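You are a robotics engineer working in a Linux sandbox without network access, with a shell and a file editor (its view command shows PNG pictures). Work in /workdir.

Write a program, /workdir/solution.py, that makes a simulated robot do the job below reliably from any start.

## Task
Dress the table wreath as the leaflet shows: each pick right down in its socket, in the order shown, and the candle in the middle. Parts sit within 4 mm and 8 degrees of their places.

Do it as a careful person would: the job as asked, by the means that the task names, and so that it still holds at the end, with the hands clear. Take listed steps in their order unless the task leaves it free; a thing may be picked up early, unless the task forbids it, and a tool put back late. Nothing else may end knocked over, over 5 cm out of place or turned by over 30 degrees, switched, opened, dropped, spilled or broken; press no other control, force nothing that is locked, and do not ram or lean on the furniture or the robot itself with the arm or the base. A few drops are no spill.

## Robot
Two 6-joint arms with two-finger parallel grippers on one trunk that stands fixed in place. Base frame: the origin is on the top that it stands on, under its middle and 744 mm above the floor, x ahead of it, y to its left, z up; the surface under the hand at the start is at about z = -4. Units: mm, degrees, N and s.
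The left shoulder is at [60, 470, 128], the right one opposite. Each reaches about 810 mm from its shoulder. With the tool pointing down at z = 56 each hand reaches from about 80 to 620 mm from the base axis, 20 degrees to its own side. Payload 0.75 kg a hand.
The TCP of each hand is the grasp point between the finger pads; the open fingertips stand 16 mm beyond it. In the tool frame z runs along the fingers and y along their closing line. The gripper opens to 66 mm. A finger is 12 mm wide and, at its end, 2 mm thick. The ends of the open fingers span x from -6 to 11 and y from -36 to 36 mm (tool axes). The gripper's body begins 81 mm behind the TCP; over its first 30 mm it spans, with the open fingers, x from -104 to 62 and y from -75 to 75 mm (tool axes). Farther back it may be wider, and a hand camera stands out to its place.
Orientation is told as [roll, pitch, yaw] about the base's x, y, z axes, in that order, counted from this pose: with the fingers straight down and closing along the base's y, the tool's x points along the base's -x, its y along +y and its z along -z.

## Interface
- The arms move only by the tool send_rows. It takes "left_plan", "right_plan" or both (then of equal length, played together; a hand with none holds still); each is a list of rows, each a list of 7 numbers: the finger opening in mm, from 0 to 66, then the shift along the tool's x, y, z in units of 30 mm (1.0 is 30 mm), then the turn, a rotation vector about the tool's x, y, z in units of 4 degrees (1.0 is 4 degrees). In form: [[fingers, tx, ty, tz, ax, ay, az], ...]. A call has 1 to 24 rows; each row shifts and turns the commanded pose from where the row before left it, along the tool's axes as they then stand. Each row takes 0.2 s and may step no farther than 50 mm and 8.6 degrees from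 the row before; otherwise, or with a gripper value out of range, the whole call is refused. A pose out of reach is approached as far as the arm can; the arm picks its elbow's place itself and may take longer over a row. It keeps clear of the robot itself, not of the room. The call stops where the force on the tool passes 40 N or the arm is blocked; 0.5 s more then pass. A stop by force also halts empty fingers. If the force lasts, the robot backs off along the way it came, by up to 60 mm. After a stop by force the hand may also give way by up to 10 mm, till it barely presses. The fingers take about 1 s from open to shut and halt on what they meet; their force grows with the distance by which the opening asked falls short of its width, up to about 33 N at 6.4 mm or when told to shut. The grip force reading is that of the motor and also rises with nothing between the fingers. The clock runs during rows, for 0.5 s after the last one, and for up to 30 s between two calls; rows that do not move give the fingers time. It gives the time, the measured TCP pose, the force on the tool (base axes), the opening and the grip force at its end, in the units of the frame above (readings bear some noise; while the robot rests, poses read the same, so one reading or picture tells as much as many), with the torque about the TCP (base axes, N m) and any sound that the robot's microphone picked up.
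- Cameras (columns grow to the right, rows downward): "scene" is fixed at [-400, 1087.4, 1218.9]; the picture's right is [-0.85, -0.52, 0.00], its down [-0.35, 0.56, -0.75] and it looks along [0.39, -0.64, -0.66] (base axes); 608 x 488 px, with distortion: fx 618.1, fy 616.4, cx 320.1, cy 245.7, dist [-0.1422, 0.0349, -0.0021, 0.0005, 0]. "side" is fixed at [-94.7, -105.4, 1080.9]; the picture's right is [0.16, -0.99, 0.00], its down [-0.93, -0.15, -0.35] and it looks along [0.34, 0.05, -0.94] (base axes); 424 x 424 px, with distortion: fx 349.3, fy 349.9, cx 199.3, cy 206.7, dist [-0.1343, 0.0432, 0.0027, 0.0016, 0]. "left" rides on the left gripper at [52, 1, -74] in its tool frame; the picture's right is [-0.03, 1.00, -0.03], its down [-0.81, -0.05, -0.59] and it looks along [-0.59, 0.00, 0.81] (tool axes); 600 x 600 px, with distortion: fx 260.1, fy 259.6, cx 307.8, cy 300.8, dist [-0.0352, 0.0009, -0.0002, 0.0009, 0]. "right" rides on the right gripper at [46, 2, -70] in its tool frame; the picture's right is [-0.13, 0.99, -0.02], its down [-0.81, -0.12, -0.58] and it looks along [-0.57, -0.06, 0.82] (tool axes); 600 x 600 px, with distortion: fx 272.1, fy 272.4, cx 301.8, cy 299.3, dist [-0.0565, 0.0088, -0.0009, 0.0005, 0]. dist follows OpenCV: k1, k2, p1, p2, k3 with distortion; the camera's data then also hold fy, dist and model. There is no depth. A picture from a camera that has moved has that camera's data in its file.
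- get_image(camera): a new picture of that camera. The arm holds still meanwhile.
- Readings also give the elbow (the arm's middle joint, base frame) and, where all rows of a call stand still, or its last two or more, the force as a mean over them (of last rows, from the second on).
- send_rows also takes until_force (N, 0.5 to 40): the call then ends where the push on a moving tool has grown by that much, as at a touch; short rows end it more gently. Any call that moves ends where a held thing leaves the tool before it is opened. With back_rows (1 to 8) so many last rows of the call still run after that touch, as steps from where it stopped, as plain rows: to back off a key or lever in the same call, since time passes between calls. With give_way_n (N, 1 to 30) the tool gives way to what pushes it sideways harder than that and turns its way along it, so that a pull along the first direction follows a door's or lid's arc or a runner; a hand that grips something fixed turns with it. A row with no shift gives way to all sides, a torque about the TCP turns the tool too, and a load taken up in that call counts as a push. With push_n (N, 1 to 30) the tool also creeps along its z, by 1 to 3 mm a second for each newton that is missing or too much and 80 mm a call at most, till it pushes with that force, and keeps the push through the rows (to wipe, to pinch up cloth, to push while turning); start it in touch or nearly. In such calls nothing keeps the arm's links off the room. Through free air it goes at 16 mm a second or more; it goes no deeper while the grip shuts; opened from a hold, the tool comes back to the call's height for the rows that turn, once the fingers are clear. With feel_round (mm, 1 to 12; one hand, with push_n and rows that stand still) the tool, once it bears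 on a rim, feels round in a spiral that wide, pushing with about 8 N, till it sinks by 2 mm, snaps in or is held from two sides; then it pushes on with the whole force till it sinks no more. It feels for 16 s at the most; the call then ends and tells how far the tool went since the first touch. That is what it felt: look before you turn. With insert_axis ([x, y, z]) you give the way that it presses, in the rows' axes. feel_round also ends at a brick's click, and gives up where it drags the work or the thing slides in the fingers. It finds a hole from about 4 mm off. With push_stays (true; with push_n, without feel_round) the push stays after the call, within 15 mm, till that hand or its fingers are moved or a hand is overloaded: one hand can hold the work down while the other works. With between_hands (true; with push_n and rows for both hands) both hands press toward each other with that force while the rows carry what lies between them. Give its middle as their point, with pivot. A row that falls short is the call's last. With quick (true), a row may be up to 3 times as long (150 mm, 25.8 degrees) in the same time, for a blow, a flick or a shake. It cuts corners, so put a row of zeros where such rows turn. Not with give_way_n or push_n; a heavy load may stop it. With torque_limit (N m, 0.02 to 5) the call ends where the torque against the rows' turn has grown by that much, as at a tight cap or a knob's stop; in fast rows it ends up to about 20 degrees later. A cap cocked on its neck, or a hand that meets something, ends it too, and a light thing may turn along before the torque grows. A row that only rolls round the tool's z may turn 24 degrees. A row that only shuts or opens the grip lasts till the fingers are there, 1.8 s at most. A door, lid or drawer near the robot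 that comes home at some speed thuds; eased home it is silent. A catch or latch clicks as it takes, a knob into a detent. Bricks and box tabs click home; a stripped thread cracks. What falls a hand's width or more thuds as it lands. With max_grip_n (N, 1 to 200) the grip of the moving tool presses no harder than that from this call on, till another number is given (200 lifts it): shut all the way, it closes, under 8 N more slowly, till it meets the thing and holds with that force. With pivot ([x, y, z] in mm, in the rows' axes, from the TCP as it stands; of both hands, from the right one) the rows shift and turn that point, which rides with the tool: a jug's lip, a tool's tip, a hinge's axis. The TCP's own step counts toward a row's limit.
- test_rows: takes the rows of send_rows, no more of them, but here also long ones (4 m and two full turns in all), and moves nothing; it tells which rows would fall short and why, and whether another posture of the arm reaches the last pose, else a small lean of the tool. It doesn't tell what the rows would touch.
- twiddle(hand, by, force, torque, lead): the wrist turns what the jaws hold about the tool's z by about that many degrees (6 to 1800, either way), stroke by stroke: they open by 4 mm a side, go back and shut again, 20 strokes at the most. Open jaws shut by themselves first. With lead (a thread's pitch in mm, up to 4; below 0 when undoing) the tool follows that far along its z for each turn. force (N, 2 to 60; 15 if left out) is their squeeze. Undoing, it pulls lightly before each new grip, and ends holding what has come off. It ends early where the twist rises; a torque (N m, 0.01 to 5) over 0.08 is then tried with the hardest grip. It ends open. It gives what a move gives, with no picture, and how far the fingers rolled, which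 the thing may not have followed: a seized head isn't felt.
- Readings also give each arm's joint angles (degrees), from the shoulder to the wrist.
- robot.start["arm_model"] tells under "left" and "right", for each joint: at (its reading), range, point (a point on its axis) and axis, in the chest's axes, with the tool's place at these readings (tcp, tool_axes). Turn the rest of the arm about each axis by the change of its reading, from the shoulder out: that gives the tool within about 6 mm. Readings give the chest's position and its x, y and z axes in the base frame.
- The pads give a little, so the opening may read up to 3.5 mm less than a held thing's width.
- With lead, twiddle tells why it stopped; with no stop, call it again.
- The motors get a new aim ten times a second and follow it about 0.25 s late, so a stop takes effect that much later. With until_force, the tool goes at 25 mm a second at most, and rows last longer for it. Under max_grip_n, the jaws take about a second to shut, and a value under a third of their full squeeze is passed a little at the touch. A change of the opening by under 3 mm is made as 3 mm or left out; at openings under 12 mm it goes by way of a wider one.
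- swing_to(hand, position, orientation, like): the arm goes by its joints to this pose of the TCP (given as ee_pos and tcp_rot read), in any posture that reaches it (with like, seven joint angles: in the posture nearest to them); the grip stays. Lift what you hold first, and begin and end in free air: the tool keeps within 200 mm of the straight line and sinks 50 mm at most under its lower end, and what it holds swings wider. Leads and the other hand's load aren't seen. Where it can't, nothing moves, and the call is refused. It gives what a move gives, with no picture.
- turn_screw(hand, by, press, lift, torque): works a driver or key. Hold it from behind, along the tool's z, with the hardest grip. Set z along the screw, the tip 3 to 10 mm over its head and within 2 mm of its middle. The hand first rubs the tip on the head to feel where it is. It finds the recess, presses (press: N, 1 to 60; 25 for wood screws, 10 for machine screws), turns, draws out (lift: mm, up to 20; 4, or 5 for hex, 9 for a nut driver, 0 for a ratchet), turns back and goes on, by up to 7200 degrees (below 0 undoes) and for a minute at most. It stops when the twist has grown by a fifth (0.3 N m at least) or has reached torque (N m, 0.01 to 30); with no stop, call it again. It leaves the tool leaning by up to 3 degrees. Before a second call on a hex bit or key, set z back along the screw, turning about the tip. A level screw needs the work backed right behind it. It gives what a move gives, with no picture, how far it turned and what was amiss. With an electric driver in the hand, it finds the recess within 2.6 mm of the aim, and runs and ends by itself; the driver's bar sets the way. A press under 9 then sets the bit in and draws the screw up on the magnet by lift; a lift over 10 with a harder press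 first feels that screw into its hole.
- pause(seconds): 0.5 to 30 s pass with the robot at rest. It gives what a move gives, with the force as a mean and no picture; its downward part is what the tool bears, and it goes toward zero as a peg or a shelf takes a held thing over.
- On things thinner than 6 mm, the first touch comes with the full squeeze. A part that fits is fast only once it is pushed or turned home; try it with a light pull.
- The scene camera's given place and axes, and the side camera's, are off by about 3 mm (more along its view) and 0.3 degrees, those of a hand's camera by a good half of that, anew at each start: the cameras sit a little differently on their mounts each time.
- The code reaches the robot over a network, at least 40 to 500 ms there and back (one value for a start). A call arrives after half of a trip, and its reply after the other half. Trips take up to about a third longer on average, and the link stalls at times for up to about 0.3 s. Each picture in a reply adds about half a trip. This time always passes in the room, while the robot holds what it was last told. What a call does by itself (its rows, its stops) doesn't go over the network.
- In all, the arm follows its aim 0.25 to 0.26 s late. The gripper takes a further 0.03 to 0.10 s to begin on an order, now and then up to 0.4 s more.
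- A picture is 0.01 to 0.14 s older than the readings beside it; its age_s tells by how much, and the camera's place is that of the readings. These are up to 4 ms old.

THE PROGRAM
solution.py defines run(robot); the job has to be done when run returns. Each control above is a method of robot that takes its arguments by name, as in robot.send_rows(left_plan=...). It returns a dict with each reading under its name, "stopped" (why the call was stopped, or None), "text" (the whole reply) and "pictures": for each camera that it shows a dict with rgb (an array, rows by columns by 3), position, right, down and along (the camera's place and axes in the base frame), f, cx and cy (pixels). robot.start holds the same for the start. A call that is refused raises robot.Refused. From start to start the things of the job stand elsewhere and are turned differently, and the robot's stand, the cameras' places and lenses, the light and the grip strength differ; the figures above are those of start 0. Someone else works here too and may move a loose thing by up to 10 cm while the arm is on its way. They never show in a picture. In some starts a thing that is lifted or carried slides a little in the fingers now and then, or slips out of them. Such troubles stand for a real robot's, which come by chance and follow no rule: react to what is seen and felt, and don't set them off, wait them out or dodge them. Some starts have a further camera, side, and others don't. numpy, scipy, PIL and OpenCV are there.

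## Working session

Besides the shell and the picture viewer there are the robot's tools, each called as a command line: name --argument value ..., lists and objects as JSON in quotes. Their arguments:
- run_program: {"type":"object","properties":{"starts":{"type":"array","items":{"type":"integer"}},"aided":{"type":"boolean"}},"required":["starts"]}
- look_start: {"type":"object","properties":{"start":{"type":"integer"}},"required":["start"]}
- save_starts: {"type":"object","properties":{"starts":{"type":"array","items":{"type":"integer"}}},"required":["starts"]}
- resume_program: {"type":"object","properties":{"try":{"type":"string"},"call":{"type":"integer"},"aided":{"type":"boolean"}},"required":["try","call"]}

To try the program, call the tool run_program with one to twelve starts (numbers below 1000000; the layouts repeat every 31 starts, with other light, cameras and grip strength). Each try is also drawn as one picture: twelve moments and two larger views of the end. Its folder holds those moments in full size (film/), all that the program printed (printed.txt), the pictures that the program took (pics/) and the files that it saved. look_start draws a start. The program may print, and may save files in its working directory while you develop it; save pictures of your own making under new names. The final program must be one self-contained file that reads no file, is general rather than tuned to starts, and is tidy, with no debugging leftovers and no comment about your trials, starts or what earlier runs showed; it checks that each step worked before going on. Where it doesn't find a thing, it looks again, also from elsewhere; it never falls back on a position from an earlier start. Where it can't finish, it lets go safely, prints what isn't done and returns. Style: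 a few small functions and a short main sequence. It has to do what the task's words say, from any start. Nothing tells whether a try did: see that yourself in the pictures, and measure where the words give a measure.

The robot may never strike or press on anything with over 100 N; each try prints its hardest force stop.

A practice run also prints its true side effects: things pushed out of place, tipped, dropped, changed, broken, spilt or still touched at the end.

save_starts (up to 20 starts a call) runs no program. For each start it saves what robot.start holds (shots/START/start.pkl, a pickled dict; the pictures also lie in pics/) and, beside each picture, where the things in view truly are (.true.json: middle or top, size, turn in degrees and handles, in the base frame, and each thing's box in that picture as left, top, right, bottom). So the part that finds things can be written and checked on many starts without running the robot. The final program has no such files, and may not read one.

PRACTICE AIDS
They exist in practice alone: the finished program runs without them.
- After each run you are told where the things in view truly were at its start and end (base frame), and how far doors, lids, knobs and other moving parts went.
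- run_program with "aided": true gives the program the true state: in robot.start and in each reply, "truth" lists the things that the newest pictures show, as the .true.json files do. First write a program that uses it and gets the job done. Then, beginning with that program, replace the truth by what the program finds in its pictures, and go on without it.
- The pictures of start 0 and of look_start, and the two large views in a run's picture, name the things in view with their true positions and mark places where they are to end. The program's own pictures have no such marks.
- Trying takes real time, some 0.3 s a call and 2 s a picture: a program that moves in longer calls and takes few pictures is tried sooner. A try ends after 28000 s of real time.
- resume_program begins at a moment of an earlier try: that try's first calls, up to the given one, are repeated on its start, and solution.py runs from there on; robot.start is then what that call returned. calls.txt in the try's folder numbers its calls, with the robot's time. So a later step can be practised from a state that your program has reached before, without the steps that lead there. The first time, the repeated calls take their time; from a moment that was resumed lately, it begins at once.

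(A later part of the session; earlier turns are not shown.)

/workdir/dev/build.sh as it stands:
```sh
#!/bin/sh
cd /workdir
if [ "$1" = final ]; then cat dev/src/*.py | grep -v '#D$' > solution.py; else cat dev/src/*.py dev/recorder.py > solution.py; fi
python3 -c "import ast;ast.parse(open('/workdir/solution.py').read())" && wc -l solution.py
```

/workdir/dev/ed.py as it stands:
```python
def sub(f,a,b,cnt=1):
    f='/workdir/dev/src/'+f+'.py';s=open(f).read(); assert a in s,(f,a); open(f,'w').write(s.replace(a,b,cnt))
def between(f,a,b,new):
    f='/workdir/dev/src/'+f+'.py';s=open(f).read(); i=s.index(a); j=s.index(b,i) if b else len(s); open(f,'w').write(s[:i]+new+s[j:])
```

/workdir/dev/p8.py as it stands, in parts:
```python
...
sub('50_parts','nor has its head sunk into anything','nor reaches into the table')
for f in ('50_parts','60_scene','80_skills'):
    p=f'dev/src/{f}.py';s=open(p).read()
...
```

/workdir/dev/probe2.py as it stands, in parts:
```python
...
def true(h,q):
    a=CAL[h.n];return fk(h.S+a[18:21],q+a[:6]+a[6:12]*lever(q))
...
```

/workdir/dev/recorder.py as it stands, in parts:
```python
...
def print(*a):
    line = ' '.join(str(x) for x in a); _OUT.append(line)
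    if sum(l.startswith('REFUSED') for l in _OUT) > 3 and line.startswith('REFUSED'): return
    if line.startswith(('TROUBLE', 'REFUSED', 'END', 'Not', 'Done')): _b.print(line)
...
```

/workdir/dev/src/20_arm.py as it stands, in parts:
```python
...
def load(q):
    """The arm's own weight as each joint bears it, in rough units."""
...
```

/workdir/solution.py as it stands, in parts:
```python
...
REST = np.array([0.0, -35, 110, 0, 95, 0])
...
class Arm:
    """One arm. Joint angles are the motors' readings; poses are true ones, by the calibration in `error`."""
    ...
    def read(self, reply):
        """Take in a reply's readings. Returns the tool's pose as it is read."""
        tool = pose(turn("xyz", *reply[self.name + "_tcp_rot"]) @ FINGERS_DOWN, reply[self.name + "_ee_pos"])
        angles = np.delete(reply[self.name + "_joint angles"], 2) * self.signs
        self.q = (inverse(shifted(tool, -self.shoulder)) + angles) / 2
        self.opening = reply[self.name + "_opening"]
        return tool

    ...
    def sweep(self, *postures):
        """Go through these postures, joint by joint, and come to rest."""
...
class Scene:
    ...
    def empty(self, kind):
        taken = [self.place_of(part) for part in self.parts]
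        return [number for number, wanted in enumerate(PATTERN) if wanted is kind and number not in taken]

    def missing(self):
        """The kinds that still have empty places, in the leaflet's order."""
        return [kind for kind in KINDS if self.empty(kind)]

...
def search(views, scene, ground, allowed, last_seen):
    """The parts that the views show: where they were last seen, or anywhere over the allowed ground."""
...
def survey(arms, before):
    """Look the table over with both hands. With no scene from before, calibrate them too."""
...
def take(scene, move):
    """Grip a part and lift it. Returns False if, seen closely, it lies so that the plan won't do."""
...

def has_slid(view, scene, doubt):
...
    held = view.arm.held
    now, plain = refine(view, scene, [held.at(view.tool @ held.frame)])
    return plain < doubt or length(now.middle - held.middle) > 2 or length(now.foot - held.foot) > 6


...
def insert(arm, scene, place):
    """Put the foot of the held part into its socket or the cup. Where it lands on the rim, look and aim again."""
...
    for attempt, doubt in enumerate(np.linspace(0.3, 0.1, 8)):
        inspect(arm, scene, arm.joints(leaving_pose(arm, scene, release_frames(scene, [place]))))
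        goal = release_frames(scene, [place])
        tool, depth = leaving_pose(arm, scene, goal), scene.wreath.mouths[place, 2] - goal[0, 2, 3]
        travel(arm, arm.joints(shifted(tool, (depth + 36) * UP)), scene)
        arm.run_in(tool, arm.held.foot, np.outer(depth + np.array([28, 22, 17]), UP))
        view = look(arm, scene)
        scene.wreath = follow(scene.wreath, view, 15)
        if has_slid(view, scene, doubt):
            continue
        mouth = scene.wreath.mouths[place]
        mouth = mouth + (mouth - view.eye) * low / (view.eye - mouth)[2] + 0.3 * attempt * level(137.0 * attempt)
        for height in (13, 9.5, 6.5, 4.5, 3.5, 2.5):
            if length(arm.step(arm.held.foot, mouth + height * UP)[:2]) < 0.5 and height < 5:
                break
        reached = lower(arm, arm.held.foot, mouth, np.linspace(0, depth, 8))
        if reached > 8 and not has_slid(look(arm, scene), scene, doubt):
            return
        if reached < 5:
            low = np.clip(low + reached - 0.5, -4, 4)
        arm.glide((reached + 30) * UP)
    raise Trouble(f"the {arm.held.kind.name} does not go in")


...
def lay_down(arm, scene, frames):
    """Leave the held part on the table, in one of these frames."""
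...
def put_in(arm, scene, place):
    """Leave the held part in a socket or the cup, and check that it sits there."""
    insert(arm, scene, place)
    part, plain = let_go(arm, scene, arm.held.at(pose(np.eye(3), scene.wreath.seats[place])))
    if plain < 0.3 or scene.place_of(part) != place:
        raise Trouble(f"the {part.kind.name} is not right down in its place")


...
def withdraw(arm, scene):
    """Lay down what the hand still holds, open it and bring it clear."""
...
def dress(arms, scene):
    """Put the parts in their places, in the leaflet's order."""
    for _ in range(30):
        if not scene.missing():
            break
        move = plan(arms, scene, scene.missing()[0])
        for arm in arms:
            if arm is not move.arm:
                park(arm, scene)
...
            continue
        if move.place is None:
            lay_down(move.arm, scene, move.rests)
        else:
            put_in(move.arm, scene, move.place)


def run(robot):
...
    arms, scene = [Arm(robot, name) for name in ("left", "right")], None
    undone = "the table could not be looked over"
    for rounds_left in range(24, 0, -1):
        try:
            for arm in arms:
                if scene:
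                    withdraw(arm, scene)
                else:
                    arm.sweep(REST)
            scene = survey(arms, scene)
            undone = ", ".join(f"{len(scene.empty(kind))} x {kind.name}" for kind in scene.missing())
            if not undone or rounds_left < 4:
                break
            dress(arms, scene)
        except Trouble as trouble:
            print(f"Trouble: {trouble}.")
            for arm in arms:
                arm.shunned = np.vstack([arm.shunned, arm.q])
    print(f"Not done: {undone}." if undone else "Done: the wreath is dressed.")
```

```bash
cd /workdir && cat > /tmp/e.py <<'E'
exec(open('/workdir/dev/ed.py').read())
sub('80_skills','''    low = 0
''','''    low = 0  # how much lower than it looked the rim was felt to be
''')
sub('80_skills','''def has_slid(view, scene, doubt):
''','''def has_slid(view, scene, doubt):
    """Whether the held part has shifted in the hand, or is seen less plainly there than doubt allows."""
''')
sub('90_main','''        if take(scene, move):
            lay_down(move.arm, scene, move.rests) if move.place is None else put_in(move.arm, scene, move.place)
''','''        if not take(scene, move):
            continue
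        if move.place is None:
            lay_down(move.arm, scene, move.rests)
        else:
            put_in(move.arm, scene, move.place)
''')
between('90_main','def run(',None,'''def run(robot):
    """Look and work in rounds, until a fresh look finds nothing missing. The last rounds only clear the hands."""
    arms, scene = [Arm(robot, name) for name in ("left", "right")], None
    undone = "the table could not be looked over"
    for rounds_left in range(24, 0, -1):
        try:
            for arm in arms:
                if scene:
                    withdraw(arm, scene)
                else:
                    arm.sweep(REST)
            scene = survey(arms, scene)
            undone = ", ".join(f"{len(scene.empty(kind))} x {kind.name}" for kind in scene.missing())
            if not undone or rounds_left < 4:
                break
            dress(arms, scene)
        except Trouble as trouble:
            print(f"Trouble: {trouble}.")
            for arm in arms:
                arm.shunned = np.vstack([arm.shunned, arm.q])
    print(f"Not done: {undone}." if undone else "Done: the wreath is dressed.")
''')
E
python /tmp/e.py; sh dev/build.sh final; python - <<'E'
import ast,builtins,re
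src=open('/workdir/solution.py').read();t=ast.parse(src)
print('long',[i+1 for i,l in enumerate(src.split('\n')) if len(l)>120])
g={};exec(src,g)
for n in g:
    if not n.startswith('__') and len(re.findall(r'\b'+n+r'\b',src))<2: print('unused global',n)
for f in ast.walk(t):
    if isinstance(f,ast.FunctionDef):
        st={n.id for n in ast.walk(f) if isinstance(n,ast.Name) and isinstance(n.ctx,ast.Store)}|{a.arg for n in ast.walk(f) if isinstance(n,ast.arguments) for a in n.args+[x for x in (n.vararg,n.kwarg) if x]}
        ld={n.id for n in ast.walk(f) if isinstance(n,ast.Name) and isinstance(n.ctx,ast.Load)}
        if st-ld-{'_'}: print(f.name,'unused',st-ld-{'_'})
        u=ld-st-set(g)-set(dir(builtins))
        if u: print(f.name,'free',u)
        if len(re.findall(r'\b'+f.name+r'\b',src))<2: print('unused def',f.name)
print([l for l in src.split('\n') if re.search(r'\b(open\(|pickle|truth|trial|tried|start \d)',l)])
E
```

```text
1251 solution.py
long []
unused global run
adjust free {'misfit'}
run free {'trouble'}
unused def run
order free {'refusal'}
misfit free {'sightings', 'arms'}
[]
```

run_program --starts '[310,311,312,313,314,315,316,317]'

```text
start 310: the program ran to its end; ended at 1456 s after 1032 calls; force stops 0; side effects: none; picture: runs/028_start310/film.png
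truly, at the start (base frame, mm): straw wreath middle [266.0, -15.0, 21.0], turned -73.0 degrees; pumpkin pick middle [65.0, 307.0, 28.0], turned -102.0 degrees; pine cone pick middle [217.0, -506.0, 11.0], turned 36.0 degrees; gourd pick middle [301.0, -328.0, 34.0], turned -89.0 degrees; heather pick middle [361.0, -236.0, 47.0], turned 64.0 degrees; pumpkin pick middle [265.0, 207.0, 32.0], turned -61.0 degrees; pine cone pick middle [256.0, 286.0, 41.0], turned -13.0 degrees; gourd pick middle [98.0, -248.0, 30.0], turned 68.0 degrees; heather pick middle [337.0, 214.0, 47.0], turned -163.0 degrees; pumpkin pick middle [374.0, -316.0, 32.0], turned -54.0 degrees; pine cone pick middle [497.0, 256.0, 12.0], turned 84.0 degrees; gourd pick middle [153.0, -367.0, 30.0], turned 40.0 degrees; heather pick middle [289.0, -248.0, 47.0], turned 0.0 degrees; pillar candle middle [16.0, 122.0, 35.0], turned -132.0 degrees; pick holder middle [294.0, -290.0, 9.0], turned -80.0 degrees; pick holder middle [260.0, 246.0, 9.0], turned -83.0 degrees
truly, at the end (base frame, mm): straw wreath middle [266.0, -15.0, 21.0], turned -73.0 degrees; pumpkin pick middle [160.0, 10.0, 48.0], turned 8.0 degrees; pine cone pick middle [163.0, -47.0, 56.0], turned 3.0 degrees; gourd pick middle [372.0, -38.0, 50.0], turned -124.0 degrees; heather pick middle [185.0, 59.0, 62.0], turned -168.0 degrees; pumpkin pick middle [339.0, 65.0, 48.0], turned -107.0 degrees; pine cone pick middle [290.0, 91.0, 56.0], turned -71.0 degrees; gourd pick middle [192.0, -94.0, 50.0], turned 34.0 degrees; heather pick middle [369.0, 16.0, 62.0], turned 65.0 degrees; pumpkin pick middle [299.0, -118.0, 48.0], turned -158.0 degrees; pine cone pick middle [345.0, -88.0, 56.0], turned -28.0 degrees; gourd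 pick middle [234.0, 89.0, 50.0], turned 172.0 degrees; heather pick middle [244.0, -119.0, 62.0], turned -139.0 degrees; pillar candle middle [266.0, -14.0, 55.0], turned -66.0 degrees; pick holder middle [294.0, -290.0, 9.0], turned -80.0 degrees; pick holder middle [260.0, 247.0, 9.0], turned -83.0 degrees
Done: the wreath is dressed.

start 311: the program ran to its end; ended at 1458 s after 1058 calls; force stops 0; side effects: none; picture: runs/028_start311/film.png
truly, at the start (base frame, mm): straw wreath middle [351.0, -18.0, 15.0], turned -75.0 degrees; pumpkin pick middle [324.0, -414.0, 23.0], turned 175.0 degrees; pine cone pick middle [67.0, -265.0, 6.0], turned 97.0 degrees; gourd pick middle [421.0, 343.0, 28.0], turned -157.0 degrees; heather pick middle [425.0, -235.0, 41.0], turned 12.0 degrees; pumpkin pick middle [351.0, -313.0, 26.0], turned -139.0 degrees; pine cone pick middle [423.0, -315.0, 35.0], turned -94.0 degrees; gourd pick middle [212.0, 301.0, 24.0], turned -175.0 degrees; heather pick middle [454.0, 178.0, 37.0], turned -172.0 degrees; pumpkin pick middle [410.0, 266.0, 26.0], turned -122.0 degrees; pine cone pick middle [493.0, 331.0, 35.0], turned -106.0 degrees; gourd pick middle [303.0, 267.0, 24.0], turned -79.0 degrees; heather pick middle [355.0, -233.0, 40.0], turned -12.0 degrees; pillar candle middle [123.0, -119.0, 29.0], turned -65.0 degrees; pick holder middle [352.0, -274.0, 4.0], turned -92.0 degrees; pick holder middle [416.0, 304.0, 4.0], turned -99.0 degrees
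truly, at the end (base frame, mm): straw wreath middle [351.0, -18.0, 15.0], turned -75.0 degrees; pumpkin pick middle [249.0, 11.0, 42.0], turned -173.0 degrees; pine cone pick middle [250.0, -45.0, 50.0], turned -140.0 degrees; gourd pick middle [453.0, -45.0, 43.0], turned 123.0 degrees; heather pick middle [275.0, 58.0, 56.0], turned 65.0 degrees; pumpkin pick middle [378.0, -121.0, 42.0], turned -136.0 degrees; pine cone pick middle [426.0, -94.0, 50.0], turned 175.0 degrees; gourd pick middle [276.0, -92.0, 43.0], turned 118.0 degrees; heather pick middle [454.0, 9.0, 56.0], turned 179.0 degrees; pumpkin pick middle [427.0, 56.0, 42.0], turned 157.0 degrees; pine cone pick middle [379.0, 85.0, 50.0], turned -149.0 degrees; gourd pick middle [324.0, 84.0, 43.0], turned -89.0 degrees; heather pick middle [323.0, -119.0, 56.0], turned 12.0 degrees; pillar candle middle [351.0, -18.0, 49.0], turned 130.0 degrees; pick holder middle [352.0, -274.0, 4.0], turned -92.0 degrees; pick holder middle [415.0, 304.0, 4.0], turned -99.0 degrees
solution.py:493: RuntimeWarning: divide by zero encountered in log
  along_x, along_y = np.gradient(gaussian_filter(np.log(view.sample(view.rgb, points).sum(-1)), 1.5))
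  out[tuple(slice1)] = (f[tuple(slice4)] - f[tuple(slice2)]) / (2. * ax_dx)
  out[tuple(slice1)] = (f[tuple(slice2)] - f[tuple(slice3)]) / dx_0
  out[tuple(slice1)] = (f[tuple(slice2)] - f[tuple(slice3)]) / dx_n
solution.py:494: RuntimeWarning: invalid value encountered in multiply
  grain += ((along_x + 1j * along_y)[board] ** 2).sum()
Trouble: the candle is not where it was.
Trouble: there is no way to take a heather to its place.
Trouble: there is no way to take a heather to its place.
Done: the wreath is dressed.

start 312: the program ran to its end; ended at 1028 s after 788 calls; force stops 0; side effects: none; picture: runs/028_start312/film.png
truly, at the start (base frame, mm): straw wreath middle [253.0, -32.0, 23.0], turned -92.0 degrees; pumpkin pick middle [46.0, -282.0, 31.0], turned -95.0 degrees; pine cone pick middle [415.0, -304.0, 43.0], turned 65.0 degrees; gourd pick middle [248.0, 184.0, 36.0], turned -53.0 degrees; heather pick middle [397.0, -226.0, 49.0], turned 41.0 degrees; pumpkin pick middle [342.0, -323.0, 35.0], turned 94.0 degrees; pine cone pick middle [235.0, 263.0, 43.0], turned 145.0 degrees; gourd pick middle [354.0, -493.0, 32.0], turned -96.0 degrees; heather pick middle [322.0, 199.0, 49.0], turned -158.0 degrees; pumpkin pick middle [310.0, 275.0, 35.0], turned -56.0 degrees; pine cone pick middle [269.0, -341.0, 43.0], turned -140.0 degrees; gourd pick middle [62.0, 170.0, 32.0], turned 113.0 degrees; heather pick middle [325.0, -247.0, 49.0], turned 4.0 degrees; pillar candle middle [-6.0, 225.0, 38.0], turned -171.0 degrees; pick holder middle [242.0, 224.0, 11.0], turned -81.0 degrees; leaflet middle [550.0, 134.0, 125.0], turned -73.0 degrees
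truly, at the end (base frame, mm): straw wreath middle [253.0, -32.0, 23.0], turned -92.0 degrees; pumpkin pick middle [249.0, -142.0, 51.0], turned 43.0 degrees; pine cone pick middle [304.0, -128.0, 59.0], turned -46.0 degrees; gourd pick middle [256.0, 78.0, 52.0], turned -78.0 degrees; heather pick middle [195.0, -125.0, 65.0], turned 88.0 degrees; pumpkin pick middle [350.0, 21.0, 51.0], turned 93.0 degrees; pine cone pick middle [311.0, 62.0, 59.0], turned 91.0 degrees; gourd pick middle [346.0, -90.0, 52.0], turned -91.0 degrees; heather pick middle [362.0, -34.0, 65.0], turned -136.0 degrees; pumpkin pick middle [159.0, 26.0, 51.0], turned -54.0 degrees; pine cone pick middle [144.0, -27.0, 59.0], turned -139.0 degrees; gourd pick middle [155.0, -83.0, 52.0], turned 177.0 degrees; heather pick middle [202.0, 67.0, 65.0], turned 178.0 degrees; pillar candle middle [252.0, -31.0, 58.0], turned -87.0 degrees; pick holder middle [331.0, -284.0, 11.0], turned -76.0 degrees; pick holder middle [241.0, 225.0, 11.0], turned -81.0 degrees
Done: the wreath is dressed.

start 313: the program ran to its end; ended at 1590 s after 1180 calls; force stops 0; side effects: none; picture: runs/028_start313/film.png
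truly, at the start (base frame, mm): straw wreath middle [321.0, -18.0, 24.0], turned -105.0 degrees; pumpkin pick middle [264.0, -425.0, 32.0], turned 79.0 degrees; pine cone pick middle [112.0, -273.0, 15.0], turned 45.0 degrees; gourd pick middle [387.0, 284.0, 37.0], turned 42.0 degrees; heather pick middle [387.0, -229.0, 50.0], turned 48.0 degrees; pumpkin pick middle [313.0, -309.0, 35.0], turned 66.0 degrees; pine cone pick middle [366.0, 209.0, 44.0], turned 64.0 degrees; gourd pick middle [279.0, 415.0, 33.0], turned -109.0 degrees; heather pick middle [386.0, 158.0, 24.0], turned -168.0 degrees; pumpkin pick middle [386.0, -309.0, 35.0], turned 58.0 degrees; pine cone pick middle [582.0, 258.0, 15.0], turned -91.0 degrees; gourd pick middle [295.0, 228.0, 37.0], turned -18.0 degrees; heather pick middle [316.0, -228.0, 50.0], turned -19.0 degrees; pillar candle middle [157.0, -171.0, 39.0], turned 109.0 degrees; pick holder middle [313.0, -269.0, 13.0], turned -90.0 degrees; pick holder middle [377.0, 246.0, 13.0], turned -106.0 degrees
truly, at the end (base frame, mm): straw wreath middle [321.0, -18.0, 24.0], turned -105.0 degrees; pumpkin pick middle [293.0, -122.0, 51.0], turned -38.0 degrees; pine cone pick middle [347.0, -122.0, 60.0], turned 81.0 degrees; gourd pick middle [218.0, -46.0, 53.0], turned 63.0 degrees; heather pick middle [292.0, 86.0, 65.0], turned 104.0 degrees; pumpkin pick middle [425.0, 9.0, 51.0], turned -2.0 degrees; pine cone pick middle [397.0, 59.0, 60.0], turned 152.0 degrees; gourd pick middle [349.0, 85.0, 53.0], turned 160.0 degrees; heather pick middle [245.0, -93.0, 65.0], turned -145.0 degrees; pumpkin pick middle [245.0, 58.0, 51.0], turned -8.0 degrees; pine cone pick middle [217.0, 10.0, 60.0], turned -58.0 degrees; gourd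 pick middle [396.0, -95.0, 53.0], turned -131.0 degrees; heather pick middle [424.0, -46.0, 65.0], turned 120.0 degrees; pillar candle middle [322.0, -19.0, 58.0], turned 54.0 degrees; pick holder middle [313.0, -269.0, 13.0], turned -90.0 degrees; pick holder middle [377.0, 246.0, 13.0], turned -106.0 degrees
Trouble: the gourd does not go in.
Done: the wreath is dressed.

start 314: the program ran to its end; ended at 1092 s after 810 calls; force stops 0; side effects: none; picture: runs/028_start314/film.png
truly, at the start (base frame, mm): straw wreath middle [286.0, -52.0, 23.0], turned -113.0 degrees; pumpkin pick middle [309.0, 260.0, 35.0], turned 44.0 degrees; pine cone pick middle [77.0, -294.0, 13.0], turned -81.0 degrees; gourd pick middle [282.0, -357.0, 36.0], turned -12.0 degrees; heather pick middle [473.0, -338.0, 9.0], turned -12.0 degrees; pumpkin pick middle [263.0, 191.0, 35.0], turned 88.0 degrees; pine cone pick middle [245.0, 303.0, 44.0], turned 37.0 degrees; gourd pick middle [214.0, -267.0, 36.0], turned 122.0 degrees; heather pick middle [476.0, 158.0, 9.0], turned -177.0 degrees; pumpkin pick middle [369.0, -450.0, 31.0], turned 75.0 degrees; pine cone pick middle [478.0, 281.0, 13.0], turned 119.0 degrees; gourd pick middle [198.0, 235.0, 36.0], turned -16.0 degrees; heather pick middle [293.0, -278.0, 50.0], turned -16.0 degrees; pillar candle middle [291.0, -484.0, 38.0], turned -100.0 degrees; pick holder middle [286.0, 225.0, 11.0], turned -125.0 degrees; pick holder middle [287.0, -316.0, 11.0], turned -96.0 degrees
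truly, at the end (base frame, mm): straw wreath middle [286.0, -52.0, 23.0], turned -113.0 degrees; pumpkin pick middle [399.0, -38.0, 51.0], turned 109.0 degrees; pine cone pick middle [300.0, -164.0, 60.0], turned 31.0 degrees; gourd pick middle [355.0, -142.0, 53.0], turned -121.0 degrees; heather pick middle [270.0, 60.0, 66.0], turned -166.0 degrees; pumpkin pick middle [217.0, 39.0, 51.0], turned 112.0 degrees; pine cone pick middle [376.0, 17.0, 60.0], turned 136.0 degrees; gourd pick middle [172.0, -66.0, 53.0], turned -96.0 degrees; heather pick middle [196.0, -119.0, 66.0], turned -11.0 degrees; pumpkin pick middle [241.0, -157.0, 51.0], turned 159.0 degrees; pine cone pick middle [182.0, -7.0, 60.0], turned -65.0 degrees; gourd pick middle [330.0, 53.0, 53.0], turned -66.0 degrees; heather pick middle [392.0, -95.0, 66.0], turned -51.0 degrees; pillar candle middle [285.0, -51.0, 59.0], turned 179.0 degrees; pick holder middle [287.0, -317.0, 11.0], turned -96.0 degrees; pick holder middle [286.0, 225.0, 11.0], turned -125.0 degrees
Done: the wreath is dressed.

start 315: the program ran to its end; ended at 983 s after 744 calls; force stops 0; side effects: none; picture: runs/028_start315/film.png
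truly, at the start (base frame, mm): straw wreath middle [342.0, 2.0, 16.0], turned -111.0 degrees; pumpkin pick middle [162.0, 316.0, 24.0], turned -165.0 degrees; pine cone pick middle [226.0, -439.0, 6.0], turned -171.0 degrees; gourd pick middle [453.0, 249.0, 30.0], turned 155.0 degrees; heather pick middle [437.0, -235.0, 44.0], turned 26.0 degrees; pumpkin pick middle [354.0, -315.0, 29.0], turned 115.0 degrees; pine cone pick middle [376.0, 257.0, 37.0], turned 25.0 degrees; gourd pick middle [122.0, -83.0, 26.0], turned -100.0 degrees; heather pick middle [529.0, 238.0, 44.0], turned -176.0 degrees; pumpkin pick middle [540.0, 323.0, 29.0], turned -152.0 degrees; pine cone pick middle [431.0, -320.0, 37.0], turned 171.0 degrees; gourd pick middle [462.0, 331.0, 30.0], turned 174.0 degrees; heather pick middle [360.0, -229.0, 44.0], turned -2.0 degrees; pillar candle middle [139.0, -320.0, 32.0], turned 120.0 degrees; pick holder middle [457.0, 290.0, 4.0], turned -96.0 degrees; pick holder middle [356.0, -273.0, 4.0], turned -94.0 degrees
truly, at the end (base frame, mm): straw wreath middle [342.0, 2.0, 16.0], turned -111.0 degrees; pumpkin pick middle [271.0, 91.0, 45.0], turned -126.0 degrees; pine cone pick middle [358.0, -111.0, 54.0], turned 39.0 degrees; gourd pick middle [229.0, -15.0, 47.0], turned 28.0 degrees; heather pick middle [448.0, -40.0, 60.0], turned 149.0 degrees; pumpkin pick middle [300.0, -104.0, 45.0], turned 28.0 degrees; pine cone pick middle [431.0, 73.0, 54.0], turned -95.0 degrees; gourd pick middle [413.0, -88.0, 47.0], turned 109.0 degrees; heather pick middle [325.0, 115.0, 60.0], turned 166.0 degrees; pumpkin pick middle [455.0, 18.0, 45.0], turned -140.0 degrees; pine cone pick middle [237.0, 44.0, 54.0], turned 126.0 degrees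; gourd pick middle [383.0, 108.0, 47.0], turned -66.0 degrees; heather pick middle [253.0, -68.0, 60.0], turned 15.0 degrees; pillar candle middle [341.0, 1.0, 52.0], turned 63.0 degrees; pick holder middle [356.0, -273.0, 4.0], turned -94.0 degrees; pick holder middle [457.0, 290.0, 4.0], turned -96.0 degrees
Done: the wreath is dressed.

start 316: the program ran to its end; ended at 1665 s after 1062 calls; force stops 0; side effects: none; picture: runs/028_start316/film.png
truly, at the start (base frame, mm): straw wreath middle [250.0, -81.0, 22.0], turned -75.0 degrees; pumpkin pick middle [84.0, 285.0, 30.0], turned 42.0 degrees; pine cone pick middle [400.0, -351.0, 43.0], turned 95.0 degrees; gourd pick middle [246.0, 243.0, 36.0], turned -73.0 degrees; heather pick middle [388.0, -268.0, 50.0], turned 40.0 degrees; pumpkin pick middle [325.0, 251.0, 34.0], turned -176.0 degrees; pine cone pick middle [256.0, 160.0, 43.0], turned -106.0 degrees; gourd pick middle [58.0, -258.0, 32.0], turned -2.0 degrees; heather pick middle [331.0, 168.0, 50.0], turned -164.0 degrees; pumpkin pick middle [246.0, -378.0, 34.0], turned 153.0 degrees; pine cone pick middle [323.0, -364.0, 43.0], turned -5.0 degrees; gourd pick middle [67.0, 193.0, 32.0], turned 95.0 degrees; heather pick middle [311.0, -284.0, 50.0], turned 0.0 degrees; pillar candle middle [166.0, -377.0, 38.0], turned -136.0 degrees; pick holder middle [316.0, -323.0, 10.0], turned -80.0 degrees; leaflet middle [536.0, 7.0, 125.0], turned -78.0 degrees
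truly, at the end (base frame, mm): straw wreath middle [250.0, -81.0, 22.0], turned -75.0 degrees; pumpkin pick middle [139.0, -51.0, 51.0], turned 103.0 degrees; pine cone pick middle [279.0, 31.0, 60.0], turned -5.0 degrees; gourd pick middle [169.0, -163.0, 53.0], turned -29.0 degrees; heather pick middle [361.0, -51.0, 66.0], turned 67.0 degrees; pumpkin pick middle [331.0, 0.0, 51.0], turned -149.0 degrees; pine cone pick middle [139.0, -111.0, 60.0], turned 104.0 degrees; gourd pick middle [361.0, -112.0, 53.0], turned 105.0 degrees; heather pick middle [170.0, 0.0, 66.0], turned 175.0 degrees; pumpkin pick middle [280.0, -192.0, 51.0], turned 39.0 degrees; pine cone pick middle [332.0, -163.0, 60.0], turned -76.0 degrees; gourd pick middle [220.0, 29.0, 53.0], turned 119.0 degrees; heather pick middle [221.0, -192.0, 66.0], turned 39.0 degrees; pillar candle middle [250.0, -82.0, 59.0], turned -97.0 degrees; pick holder middle [314.0, -324.0, 10.0], turned -81.0 degrees; pick holder middle [251.0, 201.0, 10.0], turned -84.0 degrees
Trouble: the pumpkin sits badly in the hand.
Trouble: the candle is not where it was.
Done: the wreath is dressed.

start 317: the program ran to its end; ended at 1075 s after 890 calls; force stops 0; side effects: none; picture: runs/028_start317/film.png
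truly, at the start (base frame, mm): straw wreath middle [285.0, -6.0, 20.0], turned 78.0 degrees; pumpkin pick middle [106.0, 174.0, 27.0], turned -4.0 degrees; pine cone pick middle [267.0, -295.0, 40.0], turned -29.0 degrees; gourd pick middle [451.0, 331.0, 33.0], turned 93.0 degrees; heather pick middle [421.0, -239.0, 46.0], turned 22.0 degrees; pumpkin pick middle [412.0, -317.0, 31.0], turned -67.0 degrees; pine cone pick middle [389.0, 293.0, 40.0], turned 116.0 degrees; gourd pick middle [115.0, 319.0, 29.0], turned -27.0 degrees; heather pick middle [490.0, 263.0, 46.0], turned -139.0 degrees; pumpkin pick middle [429.0, 226.0, 31.0], turned -3.0 degrees; pine cone pick middle [339.0, -306.0, 40.0], turned 127.0 degrees; gourd pick middle [205.0, -417.0, 29.0], turned -165.0 degrees; heather pick middle [349.0, -226.0, 46.0], turned -18.0 degrees; pillar candle middle [97.0, -236.0, 34.0], turned -164.0 degrees; pick holder middle [409.0, 260.0, 9.0], turned -59.0 degrees; pick holder middle [345.0, -267.0, 9.0], turned -98.0 degrees
truly, at the end (base frame, mm): straw wreath middle [285.0, -6.0, 20.0], turned 78.0 degrees; pumpkin pick middle [205.0, 67.0, 47.0], turned 28.0 degrees; pine cone pick middle [317.0, -108.0, 55.0], turned 18.0 degrees; gourd pick middle [182.0, -38.0, 49.0], turned 72.0 degrees; heather pick middle [388.0, -29.0, 61.0], turned 2.0 degrees; pumpkin pick middle [262.0, -111.0, 47.0], turned 165.0 degrees; pine cone pick middle [356.0, 73.0, 55.0], turned 41.0 degrees; gourd pick middle [308.0, 99.0, 49.0], turned -96.0 degrees; heather pick middle [212.0, -84.0, 61.0], turned 93.0 degrees; pumpkin pick middle [387.0, 26.0, 47.0], turned -140.0 degrees; pine cone pick middle [180.0, 17.0, 55.0], turned 107.0 degrees; gourd pick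 middle [364.0, -79.0, 49.0], turned -53.0 degrees; heather pick middle [254.0, 96.0, 61.0], turned 54.0 degrees; pillar candle middle [285.0, -6.0, 54.0], turned 40.0 degrees; pick holder middle [344.0, -268.0, 9.0], turned -98.0 degrees; pick holder middle [408.0, 260.0, 9.0], turned -59.0 degrees
Done: the wreath is dressed.
```

look_start --start 317

```text
t: 0.0
left_ee_pos: [309.1, 282.7, 270.8]
left_tcp_rot: [0.4, 0.4, -0.1]
left_contact_force: [-0.3, -0.7, 0.5]
left_torque: [0.01, 0.06, 0.03]
left_opening: 66.0
left_finger_force: 0.1
left_joint angles: [37.0, -8.2, 0.0, 91.1, 0.0, 97.7, 36.9]
left_elbow: [73.1, 459.9, 433.0]
right_ee_pos: [289.9, -14.7, 220.2]
right_tcp_rot: [-0.8, 0.4, 0.1]
right_contact_force: [0.3, -0.1, 0.5]
right_torque: [-0.02, -0.01, -0.02]
right_opening: 66.0
right_finger_force: 0.0
right_joint angles: [63.2, 36.3, 0.0, 37.3, 0.0, 107.4, 63.1]
right_elbow: [162.1, -269.0, 335.0]
chest position: [0.0, -0.1, 127.9]
chest axes: [[1.0, 0.0002, 0.0], [-0.0002, 1.0, 0.0], [0.0, 0.0, 1.0]]
pictures: runs/029_start317/pics/000_scene.png, runs/029_start317/pics/000_right.png, runs/029_start317/pics/000_left.png, runs/029_start317/pics/000_side.png
```

```bash
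cd /workdir && ls; ls shots | tr '\n' ' '; python - <<'E'
import glob,json,pickle
R={}
for f in glob.glob('shots/*/pics/*.true.json')+glob.glob('shots/*/*.true.json'):
    d=json.load(open(f));d=d if isinstance(d,list) else d.get('things',d.get('truth',[]))
    for t in d:
        if 'wreath' in t['name']: R[int(f.split('/')[1])]=t['yaw']
print(sorted(R.items()))
E
ls runs/028_start317; cat runs/028_start317/printed.txt | head
```

```text
dev
pics
runs
shots
solution.py
start0
0 1 10 11 12 13 14 15 16 17 18 19 2 20 21 22 23 24 25 26 27 28 29 3 30 31 32 34 4 5 6 63 7 8 9 94 [(0, -73.0), (1, -75.0), (2, -92.0), (3, -105.0), (4, -113.0), (5, -111.0), (6, -75.0), (7, 78.0), (8, -100.0), (9, -89.0), (10, -89.0), (11, -79.0), (12, -93.0), (13, -105.0), (14, -81.0), (15, -91.0), (16, -91.0), (17, -92.0), (18, -82.0), (19, -64.0), (20, -91.0), (21, -99.0), (22, -71.0), (23, -95.0), (24, -64.0), (25, -86.0), (26, -101.0), (27, -83.0), (28, -85.0), (29, -107.0), (30, -108.0), (31, -73.0), (32, -75.0), (34, -105.0), (63, -75.0), (94, -75.0)]
calls.txt
film
film.png
pics
printed.txt
solution.py
Done: the wreath is dressed.
```

```bash
cd /workdir && python - <<'E'
import cv2,numpy as np,glob,json
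ims=[cv2.resize(cv2.imread(f),(750,620),interpolation=cv2.INTER_CUBIC) for f in ('runs/029_start317/pics/000_scene.png','runs/029_start317/pics/000_side.png','runs/029_start317/pics/000_right.png','start0/pics/000_side.png')]
cv2.imwrite('dev/a.png',np.vstack([np.hstack(ims[:2]),np.hstack(ims[2:])]))
for s in (7,8):
    seen=set()
    for f in glob.glob(f'shots/{s}/pics/*.true.json'):
        d=json.load(open(f));d=d if isinstance(d,list) else d.get('things',d.get('truth',[]))
        for t in d:
            if ('wreath' in t['name'] or 'leaf' in t['name']) and t['name'] not in seen: print(s,t);seen.add(t['name'])
E
```

```text
7 {'name': 'straw wreath', 'centre': [285.0, -6.0, 20.0], 'size': [282.0, 282.0, 49.0], 'yaw': 78.0, 'tilt': 0, 'foot_top_z': [-5.0, 44.0], 'box': [165, 175, 252, 260]}
7 {'name': 'leaflet', 'centre': [624.0, 11.0, 118.0], 'size': [389.0, 178.0, 246.0], 'yaw': -92.0, 'tilt': 0, 'foot_top_z': [-5.0, 241.0], 'box': [260, 88, 371, 245]}
8 {'name': 'straw wreath', 'centre': [252.0, -1.0, 20.0], 'size': [303.0, 303.0, 52.0], 'yaw': -100.0, 'tilt': 0, 'foot_top_z': [-6.0, 46.0], 'box': [164, 135, 261, 227]}
8 {'name': 'leaflet', 'centre': [540.0, 11.0, 137.0], 'size': [453.0, 208.0, 286.0], 'yaw': -87.0, 'tilt': 0, 'foot_top_z': [-6.0, 280.0], 'box': [177, 12, 349, 160]}
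```

View /workdir/dev/a.png

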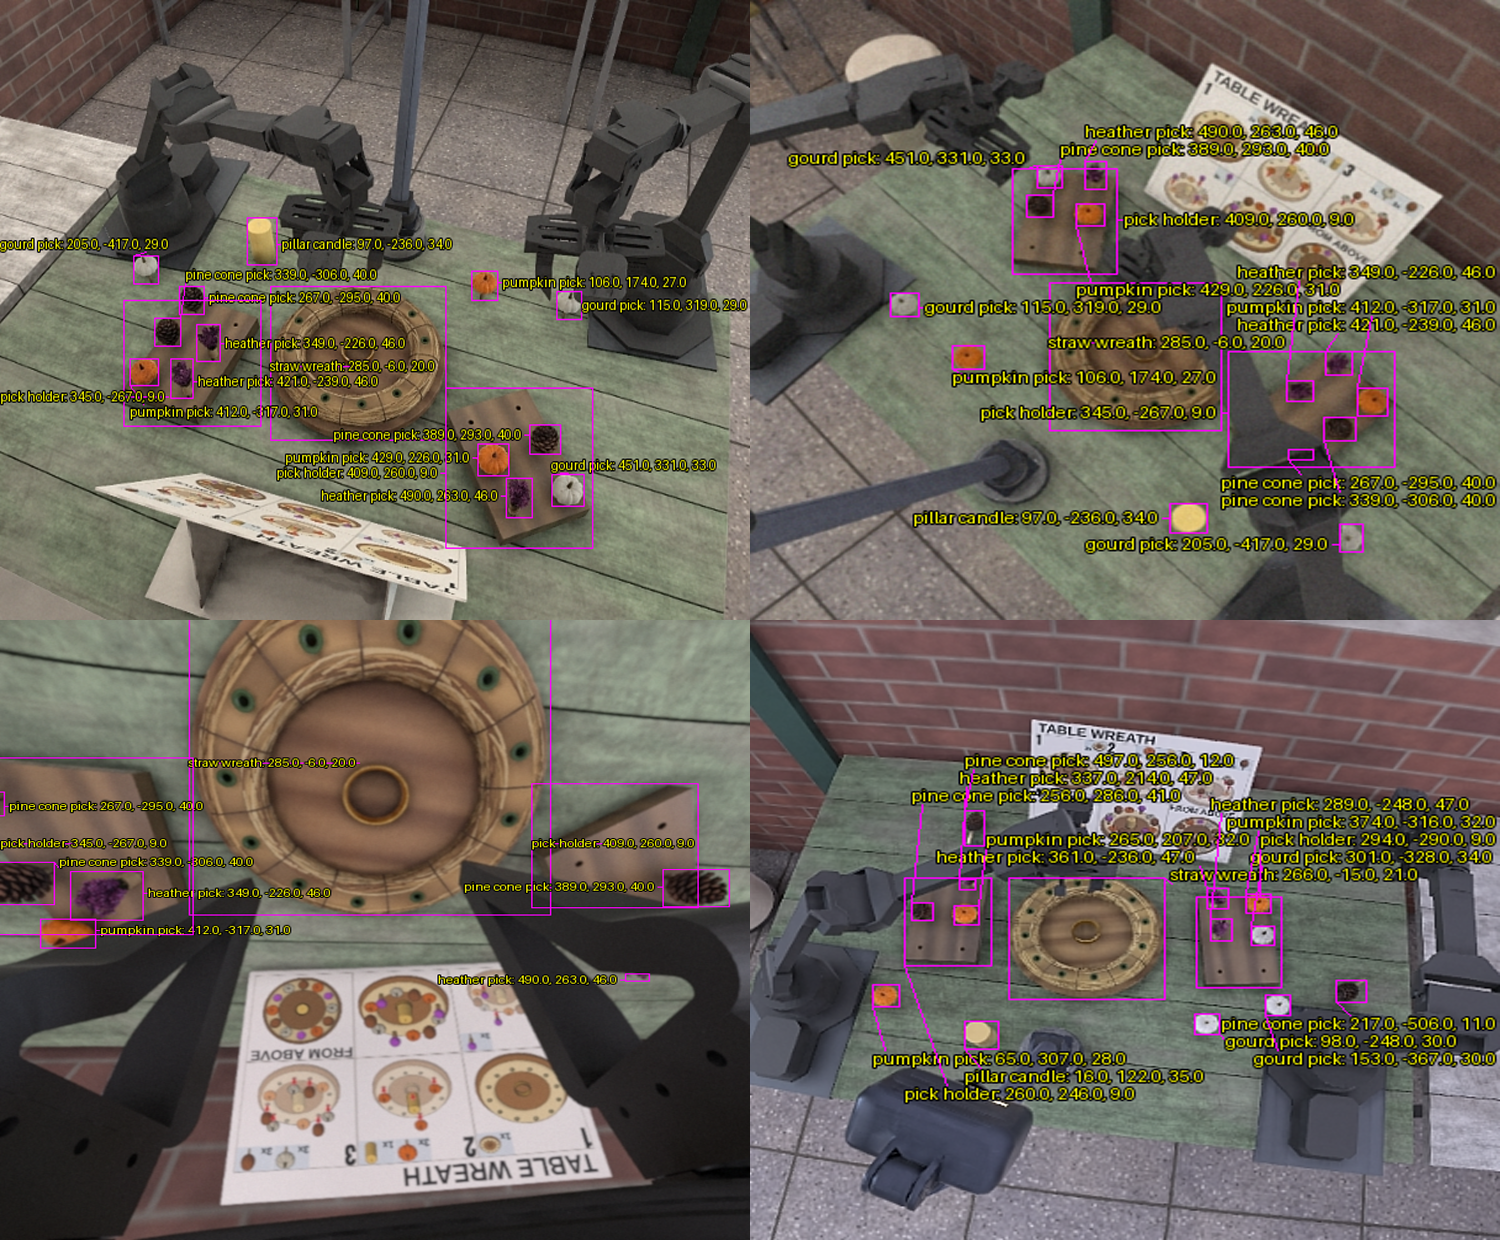

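```bash
cd /workdir && grep -n "np.log" dev/src/*.py && sed -n 1,200p dev/src/40_wreath.py
```

```text
dev/src/30_view.py:60:        logs = np.log(cv2.GaussianBlur(np.float32(self.rgb), (0, 0), 1.0) + 4)
dev/src/40_wreath.py:26:    green = np.log((flat[..., 1] + 28) / (flat[..., 0] + 20))  # the black bore counts as green as the rim
dev/src/40_wreath.py:112:            along_x, along_y = np.gradient(gaussian_filter(np.log(view.sample(view.rgb, points).sum(-1)), 1.5))


# ---------------------------------------------------------------- the wreath, and calibration on its sockets

RING, BOARD_RADIUS, SOCKET_TOP, CUP_TOP, BOARD = 110.0, 145.0, 50.0, 37.0, 20.5
CUP = 12  # the sockets are places 0 to 11, counted anticlockwise


class Wreath:
    def __init__(self, values):
        self.values = np.array(values, float)
        self.middle, self.phase, self.scale = self.values[:3], self.values[3], self.values[4] / RING
        self.sockets = self.middle + self.values[4] * level(self.phase + 30 * np.arange(12))
        self.table = self.middle[2] - SOCKET_TOP * self.scale
        self.mouths = np.vstack([self.sockets, self.middle - (SOCKET_TOP - CUP_TOP) * self.scale * UP])
        self.seats = self.mouths * [1, 1, 0] + (self.table + BOARD * self.scale) * UP

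    def moved(self, shift, angle):
        return Wreath(self.values + np.r_[shift[:2], 0, angle, 0])


def socket_spots(view, middle, reach):
    """Places level with a middle, and within reach of it, that look like empty sockets: dark green discs."""
    points = patch(middle, reach)
    flat = view.sample(view.rgb, points)
    green = np.log((flat[..., 1] + 28) / (flat[..., 0] + 20))  # the black bore counts as green as the rim
    disc = np.float32(np.clip((8.5 - length(patch(0, 11))) / 2.5, 0, 1))
    likeness = np.pad(cv2.matchTemplate(green, disc, cv2.TM_CCOEFF_NORMED), 11)
    greener = cv2.filter2D(green, -1, disc / disc.sum() - (1 - disc) / (1 - disc).sum())
    spots = []
    for i, j in np.argwhere((likeness == cv2.dilate(likeness, np.ones((9, 9)))) & (likeness > 0.8) & (greener > 0.11)):
        before, after = likeness[[i - 1, i], [j, j - 1]], likeness[[i + 1, i], [j, j + 1]]
        spots.append(points[i, j] + np.r_[(after - before) / (4 * likeness[i, j] - 2 * (before + after) + 1e-9), 0])
    return np.reshape(spots, (-1, 3))


def match_sockets(spots, wreath, within):
    """The numbers of the sockets that have a spot within so many mm, and those spots."""
    gaps = length(wreath.sockets[:, None] - spots)
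    numbers, chosen = np.nonzero(gaps == gaps.min(1, keepdims=True, initial=within))
    return numbers, spots[chosen]


def sight_sockets(view, wreath, within=7):
    numbers, spots = match_sockets(socket_spots(view, wreath.middle, 140 + within), wreath, within)
    return view, numbers, view.project(spots)[0]


def guess_wreath(view):
    """The ring of twelve that takes in most of a picture's socket-like spots, or None."""
    spots = socket_spots(view, np.array([350, 0, SOCKET_TOP]), 340)
    flat = spots @ [1, 1j, 0]
    spokes = (flat[:, None] - flat) / (np.exp(2j * np.pi / 3) - 1)
    rings = [Wreath([middle.real, middle.imag, SOCKET_TOP, np.angle(spoke, deg=True), abs(spoke)])
             for middle, spoke in zip((flat - spokes).ravel(), spokes.ravel()) if 0.75 < abs(spoke) / RING < 1.3]
    counts = [len(match_sockets(spots, ring, 12)[0]) for ring in rings]
    return rings[np.argmax(counts)] if max(counts, default=0) >= 6 else None


def adjust(wreath, sightings):
    """Fit the wreath and the errors of the arms to sightings of sockets: (view, numbers, pixels)."""
    arms = list(dict.fromkeys(view.arm for view, _, _ in sightings))

    def misfit(x):
        for arm, error in zip(arms, x[5:].reshape(len(arms), -1)):
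            arm.error = error * Arm.ERROR_SIZES
        for view, _, _ in sightings:
            view.place()
        sockets = Wreath(x[:5]).sockets
        off = np.concatenate([view.project(sockets[numbers])[0] - pixels for view, numbers, pixels in sightings])
        return np.r_[(off / 0.5 / (1 + length(off)[:, None] ** 2) ** 0.35).ravel(), x[5:]]

    x = least_squares(misfit, np.r_[wreath.values, np.ravel([arm.error / Arm.ERROR_SIZES for arm in arms])],
                      max_nfev=30).x
    misfit(x)
    return Wreath(x[:5])


def combine(guesses, within):
    """Fit one wreath to pairs of a view and the wreath as that view puts it."""
    middle = np.median([ring.middle for _, ring in guesses], axis=0)
    wreath = min((ring for _, ring in guesses), key=lambda ring: length(ring.middle - middle))
    sightings = []
    for view, ring in guesses:
        view.place()
        _, numbers, pixels = sight_sockets(view, ring, within)
        if len(numbers) >= 4 and length(ring.middle - wreath.middle) < 80:
            sightings.append((view, (numbers + round((ring.phase - wreath.phase) / 30)) % 12, pixels))
    if len(sightings) < 2:
        raise Trouble("the sockets are not seen")
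    return adjust(wreath, sightings)


def calibrate(views):
    """Find the wreath, and calibrate the arms on it: first each by itself, then both together."""
    rings = {}
    for arm in dict.fromkeys(view.arm for view in views):
        guesses = [(view, ring) for view in views if view.arm is arm and (ring := guess_wreath(view))]
        if len(guesses) < 2:
            raise Trouble("the wreath is not seen")
        rings[arm] = combine(guesses, 12)
    return combine([(view, rings[view.arm]) for view in views], 7)


def face_front(wreath, views):
    """The wreath with its first socket on the right, where the board's grain runs out."""
    points = patch(wreath.seats[CUP], 75, 2)
    board = abs(length(points - wreath.seats[CUP]) - 55) < 15
    grain = 0
    for view in views:
        if view.sample(view.clear, points).min() > 0.9:
            along_x, along_y = np.gradient(gaussian_filter(np.log(view.sample(view.rgb, points).sum(-1)), 1.5))
            grain += ((along_x + 1j * along_y)[board] ** 2).sum()
    right = np.angle(grain, deg=True) / 2 - 90
    print("grain", right)  #D
    return wreath.moved([0, 0], 30 * round((right - wreath.phase) / 30))


def follow(wreath, view, within):
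    """The wreath as a view has it, going by the empty sockets in sight and most by the nearest."""
    spots = socket_spots(view, wreath.middle, 140 + within)
    if len(spots) == 0:
        return wreath
    numbers, spots = match_sockets(spots, wreath, within)
    if len(numbers) == 0:
        raise Trouble("the wreath is not where it was")
    weights = (100 / length(spots - view.eye)) ** 6
    spokes, gaps = wreath.sockets[numbers] - wreath.middle, spots - wreath.sockets[numbers]
    spoke, gap = np.average(spokes, 0, weights), np.average(gaps, 0, weights)
    angle = weights @ np.cross(spokes - spoke, gaps - gap)[:, 2] / (weights @ length(spokes - spoke) ** 2 + 30)
    print("      follow", numbers, gap, round(np.degrees(angle), 2), length(gaps - gap - angle * np.cross(UP, spokes - spoke)))  #D
    return wreath.moved(gap - angle * np.cross(UP, spoke), np.degrees(angle))


def refind(wreath, views):
    """The wreath as new views have it, when it may have been moved and be partly dressed."""
    ground = patch(wreath.seats[CUP] - 10 * UP, 300, 2)
    outside = length(patch(0, 180, 2)) - BOARD_RADIUS * wreath.scale
    score = cv2.filter2D(np.minimum(vote(views, ground)[..., TABLE], 0.3), -1, np.sign(outside) * (abs(outside) < 12))
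    wreath = wreath.moved(ground[np.unravel_index(score.argmax(), score.shape)] - wreath.middle, 0)
    spokes = np.vstack([socket_spots(view, wreath.middle, 145) for view in views]) - wreath.middle
    spokes = spokes[abs(length(spokes) - RING * wreath.scale) < 8]
    turned = np.angle(2 + np.exp(12j * np.radians(bearing(spokes) - wreath.phase)).sum(), deg=True) / 12
    return wreath.moved([0, 0], turned)
```

```bash
cd /workdir && ls && ls dev dev/src && ls runs | tail -20 && ls shots | head -50
```

```text
dev
pics
runs
shots
solution.py
start0
dev:
a.png
an1.py
an2.py
an3.py
b.png
build.sh
cal3.py
cols.pkl
common.py
d.py
e1.py
e2.py
e3.py
e4.py
e5.py
e6.py
ed.py
exp1.py
exp_drop.py
g.py
h.py
hover.pkl
j.py
j2.py
j3.py
keep.pkl
m_left.png
m_right.png
m_scene.png
m_side.png
mem.py
mont.py
o1.txt
o2.txt
p.py
p1.py
p2.py
p3.py
p4.py
p5.py
p6.py
p7.py
p8.py
p9.py
probe2.py
probe_lib.py
recorder.py
rect.py
rect2.py
sc3.pkl
selfcol.pkl
src
t1.py
t10.py
t11.py
t12.py
t13.py
t14.py
t15.py
t16.py
t17.py
t18.py
t2.py
t20.py
t21.py
t22.py
t23.py
t3.py
t30.py
t31.py
t32.py
t33.py
t34.py
t35.py
t4.py
t5.py
t6.py
t7.py
t8.py
t9.py
tr.py
why.py

dev/src:
10_geometry.py
20_arm.py
30_view.py
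40_wreath.py
50_parts.py
60_scene.py
70_plan.py
80_skills.py
90_main.py
026_start212
026_start214
026_start216
027_start196
027_start200
027_start202
027_start207
027_start209
027_start212
027_start215
027_start216
028_start310
028_start311
028_start312
028_start313
028_start314
028_start315
028_start316
028_start317
029_start317
0
1
10
11
12
13
14
15
16
17
18
19
2
20
21
22
23
24
25
26
27
28
29
3
30
31
32
34
4
5
6
63
7
8
9
94
```

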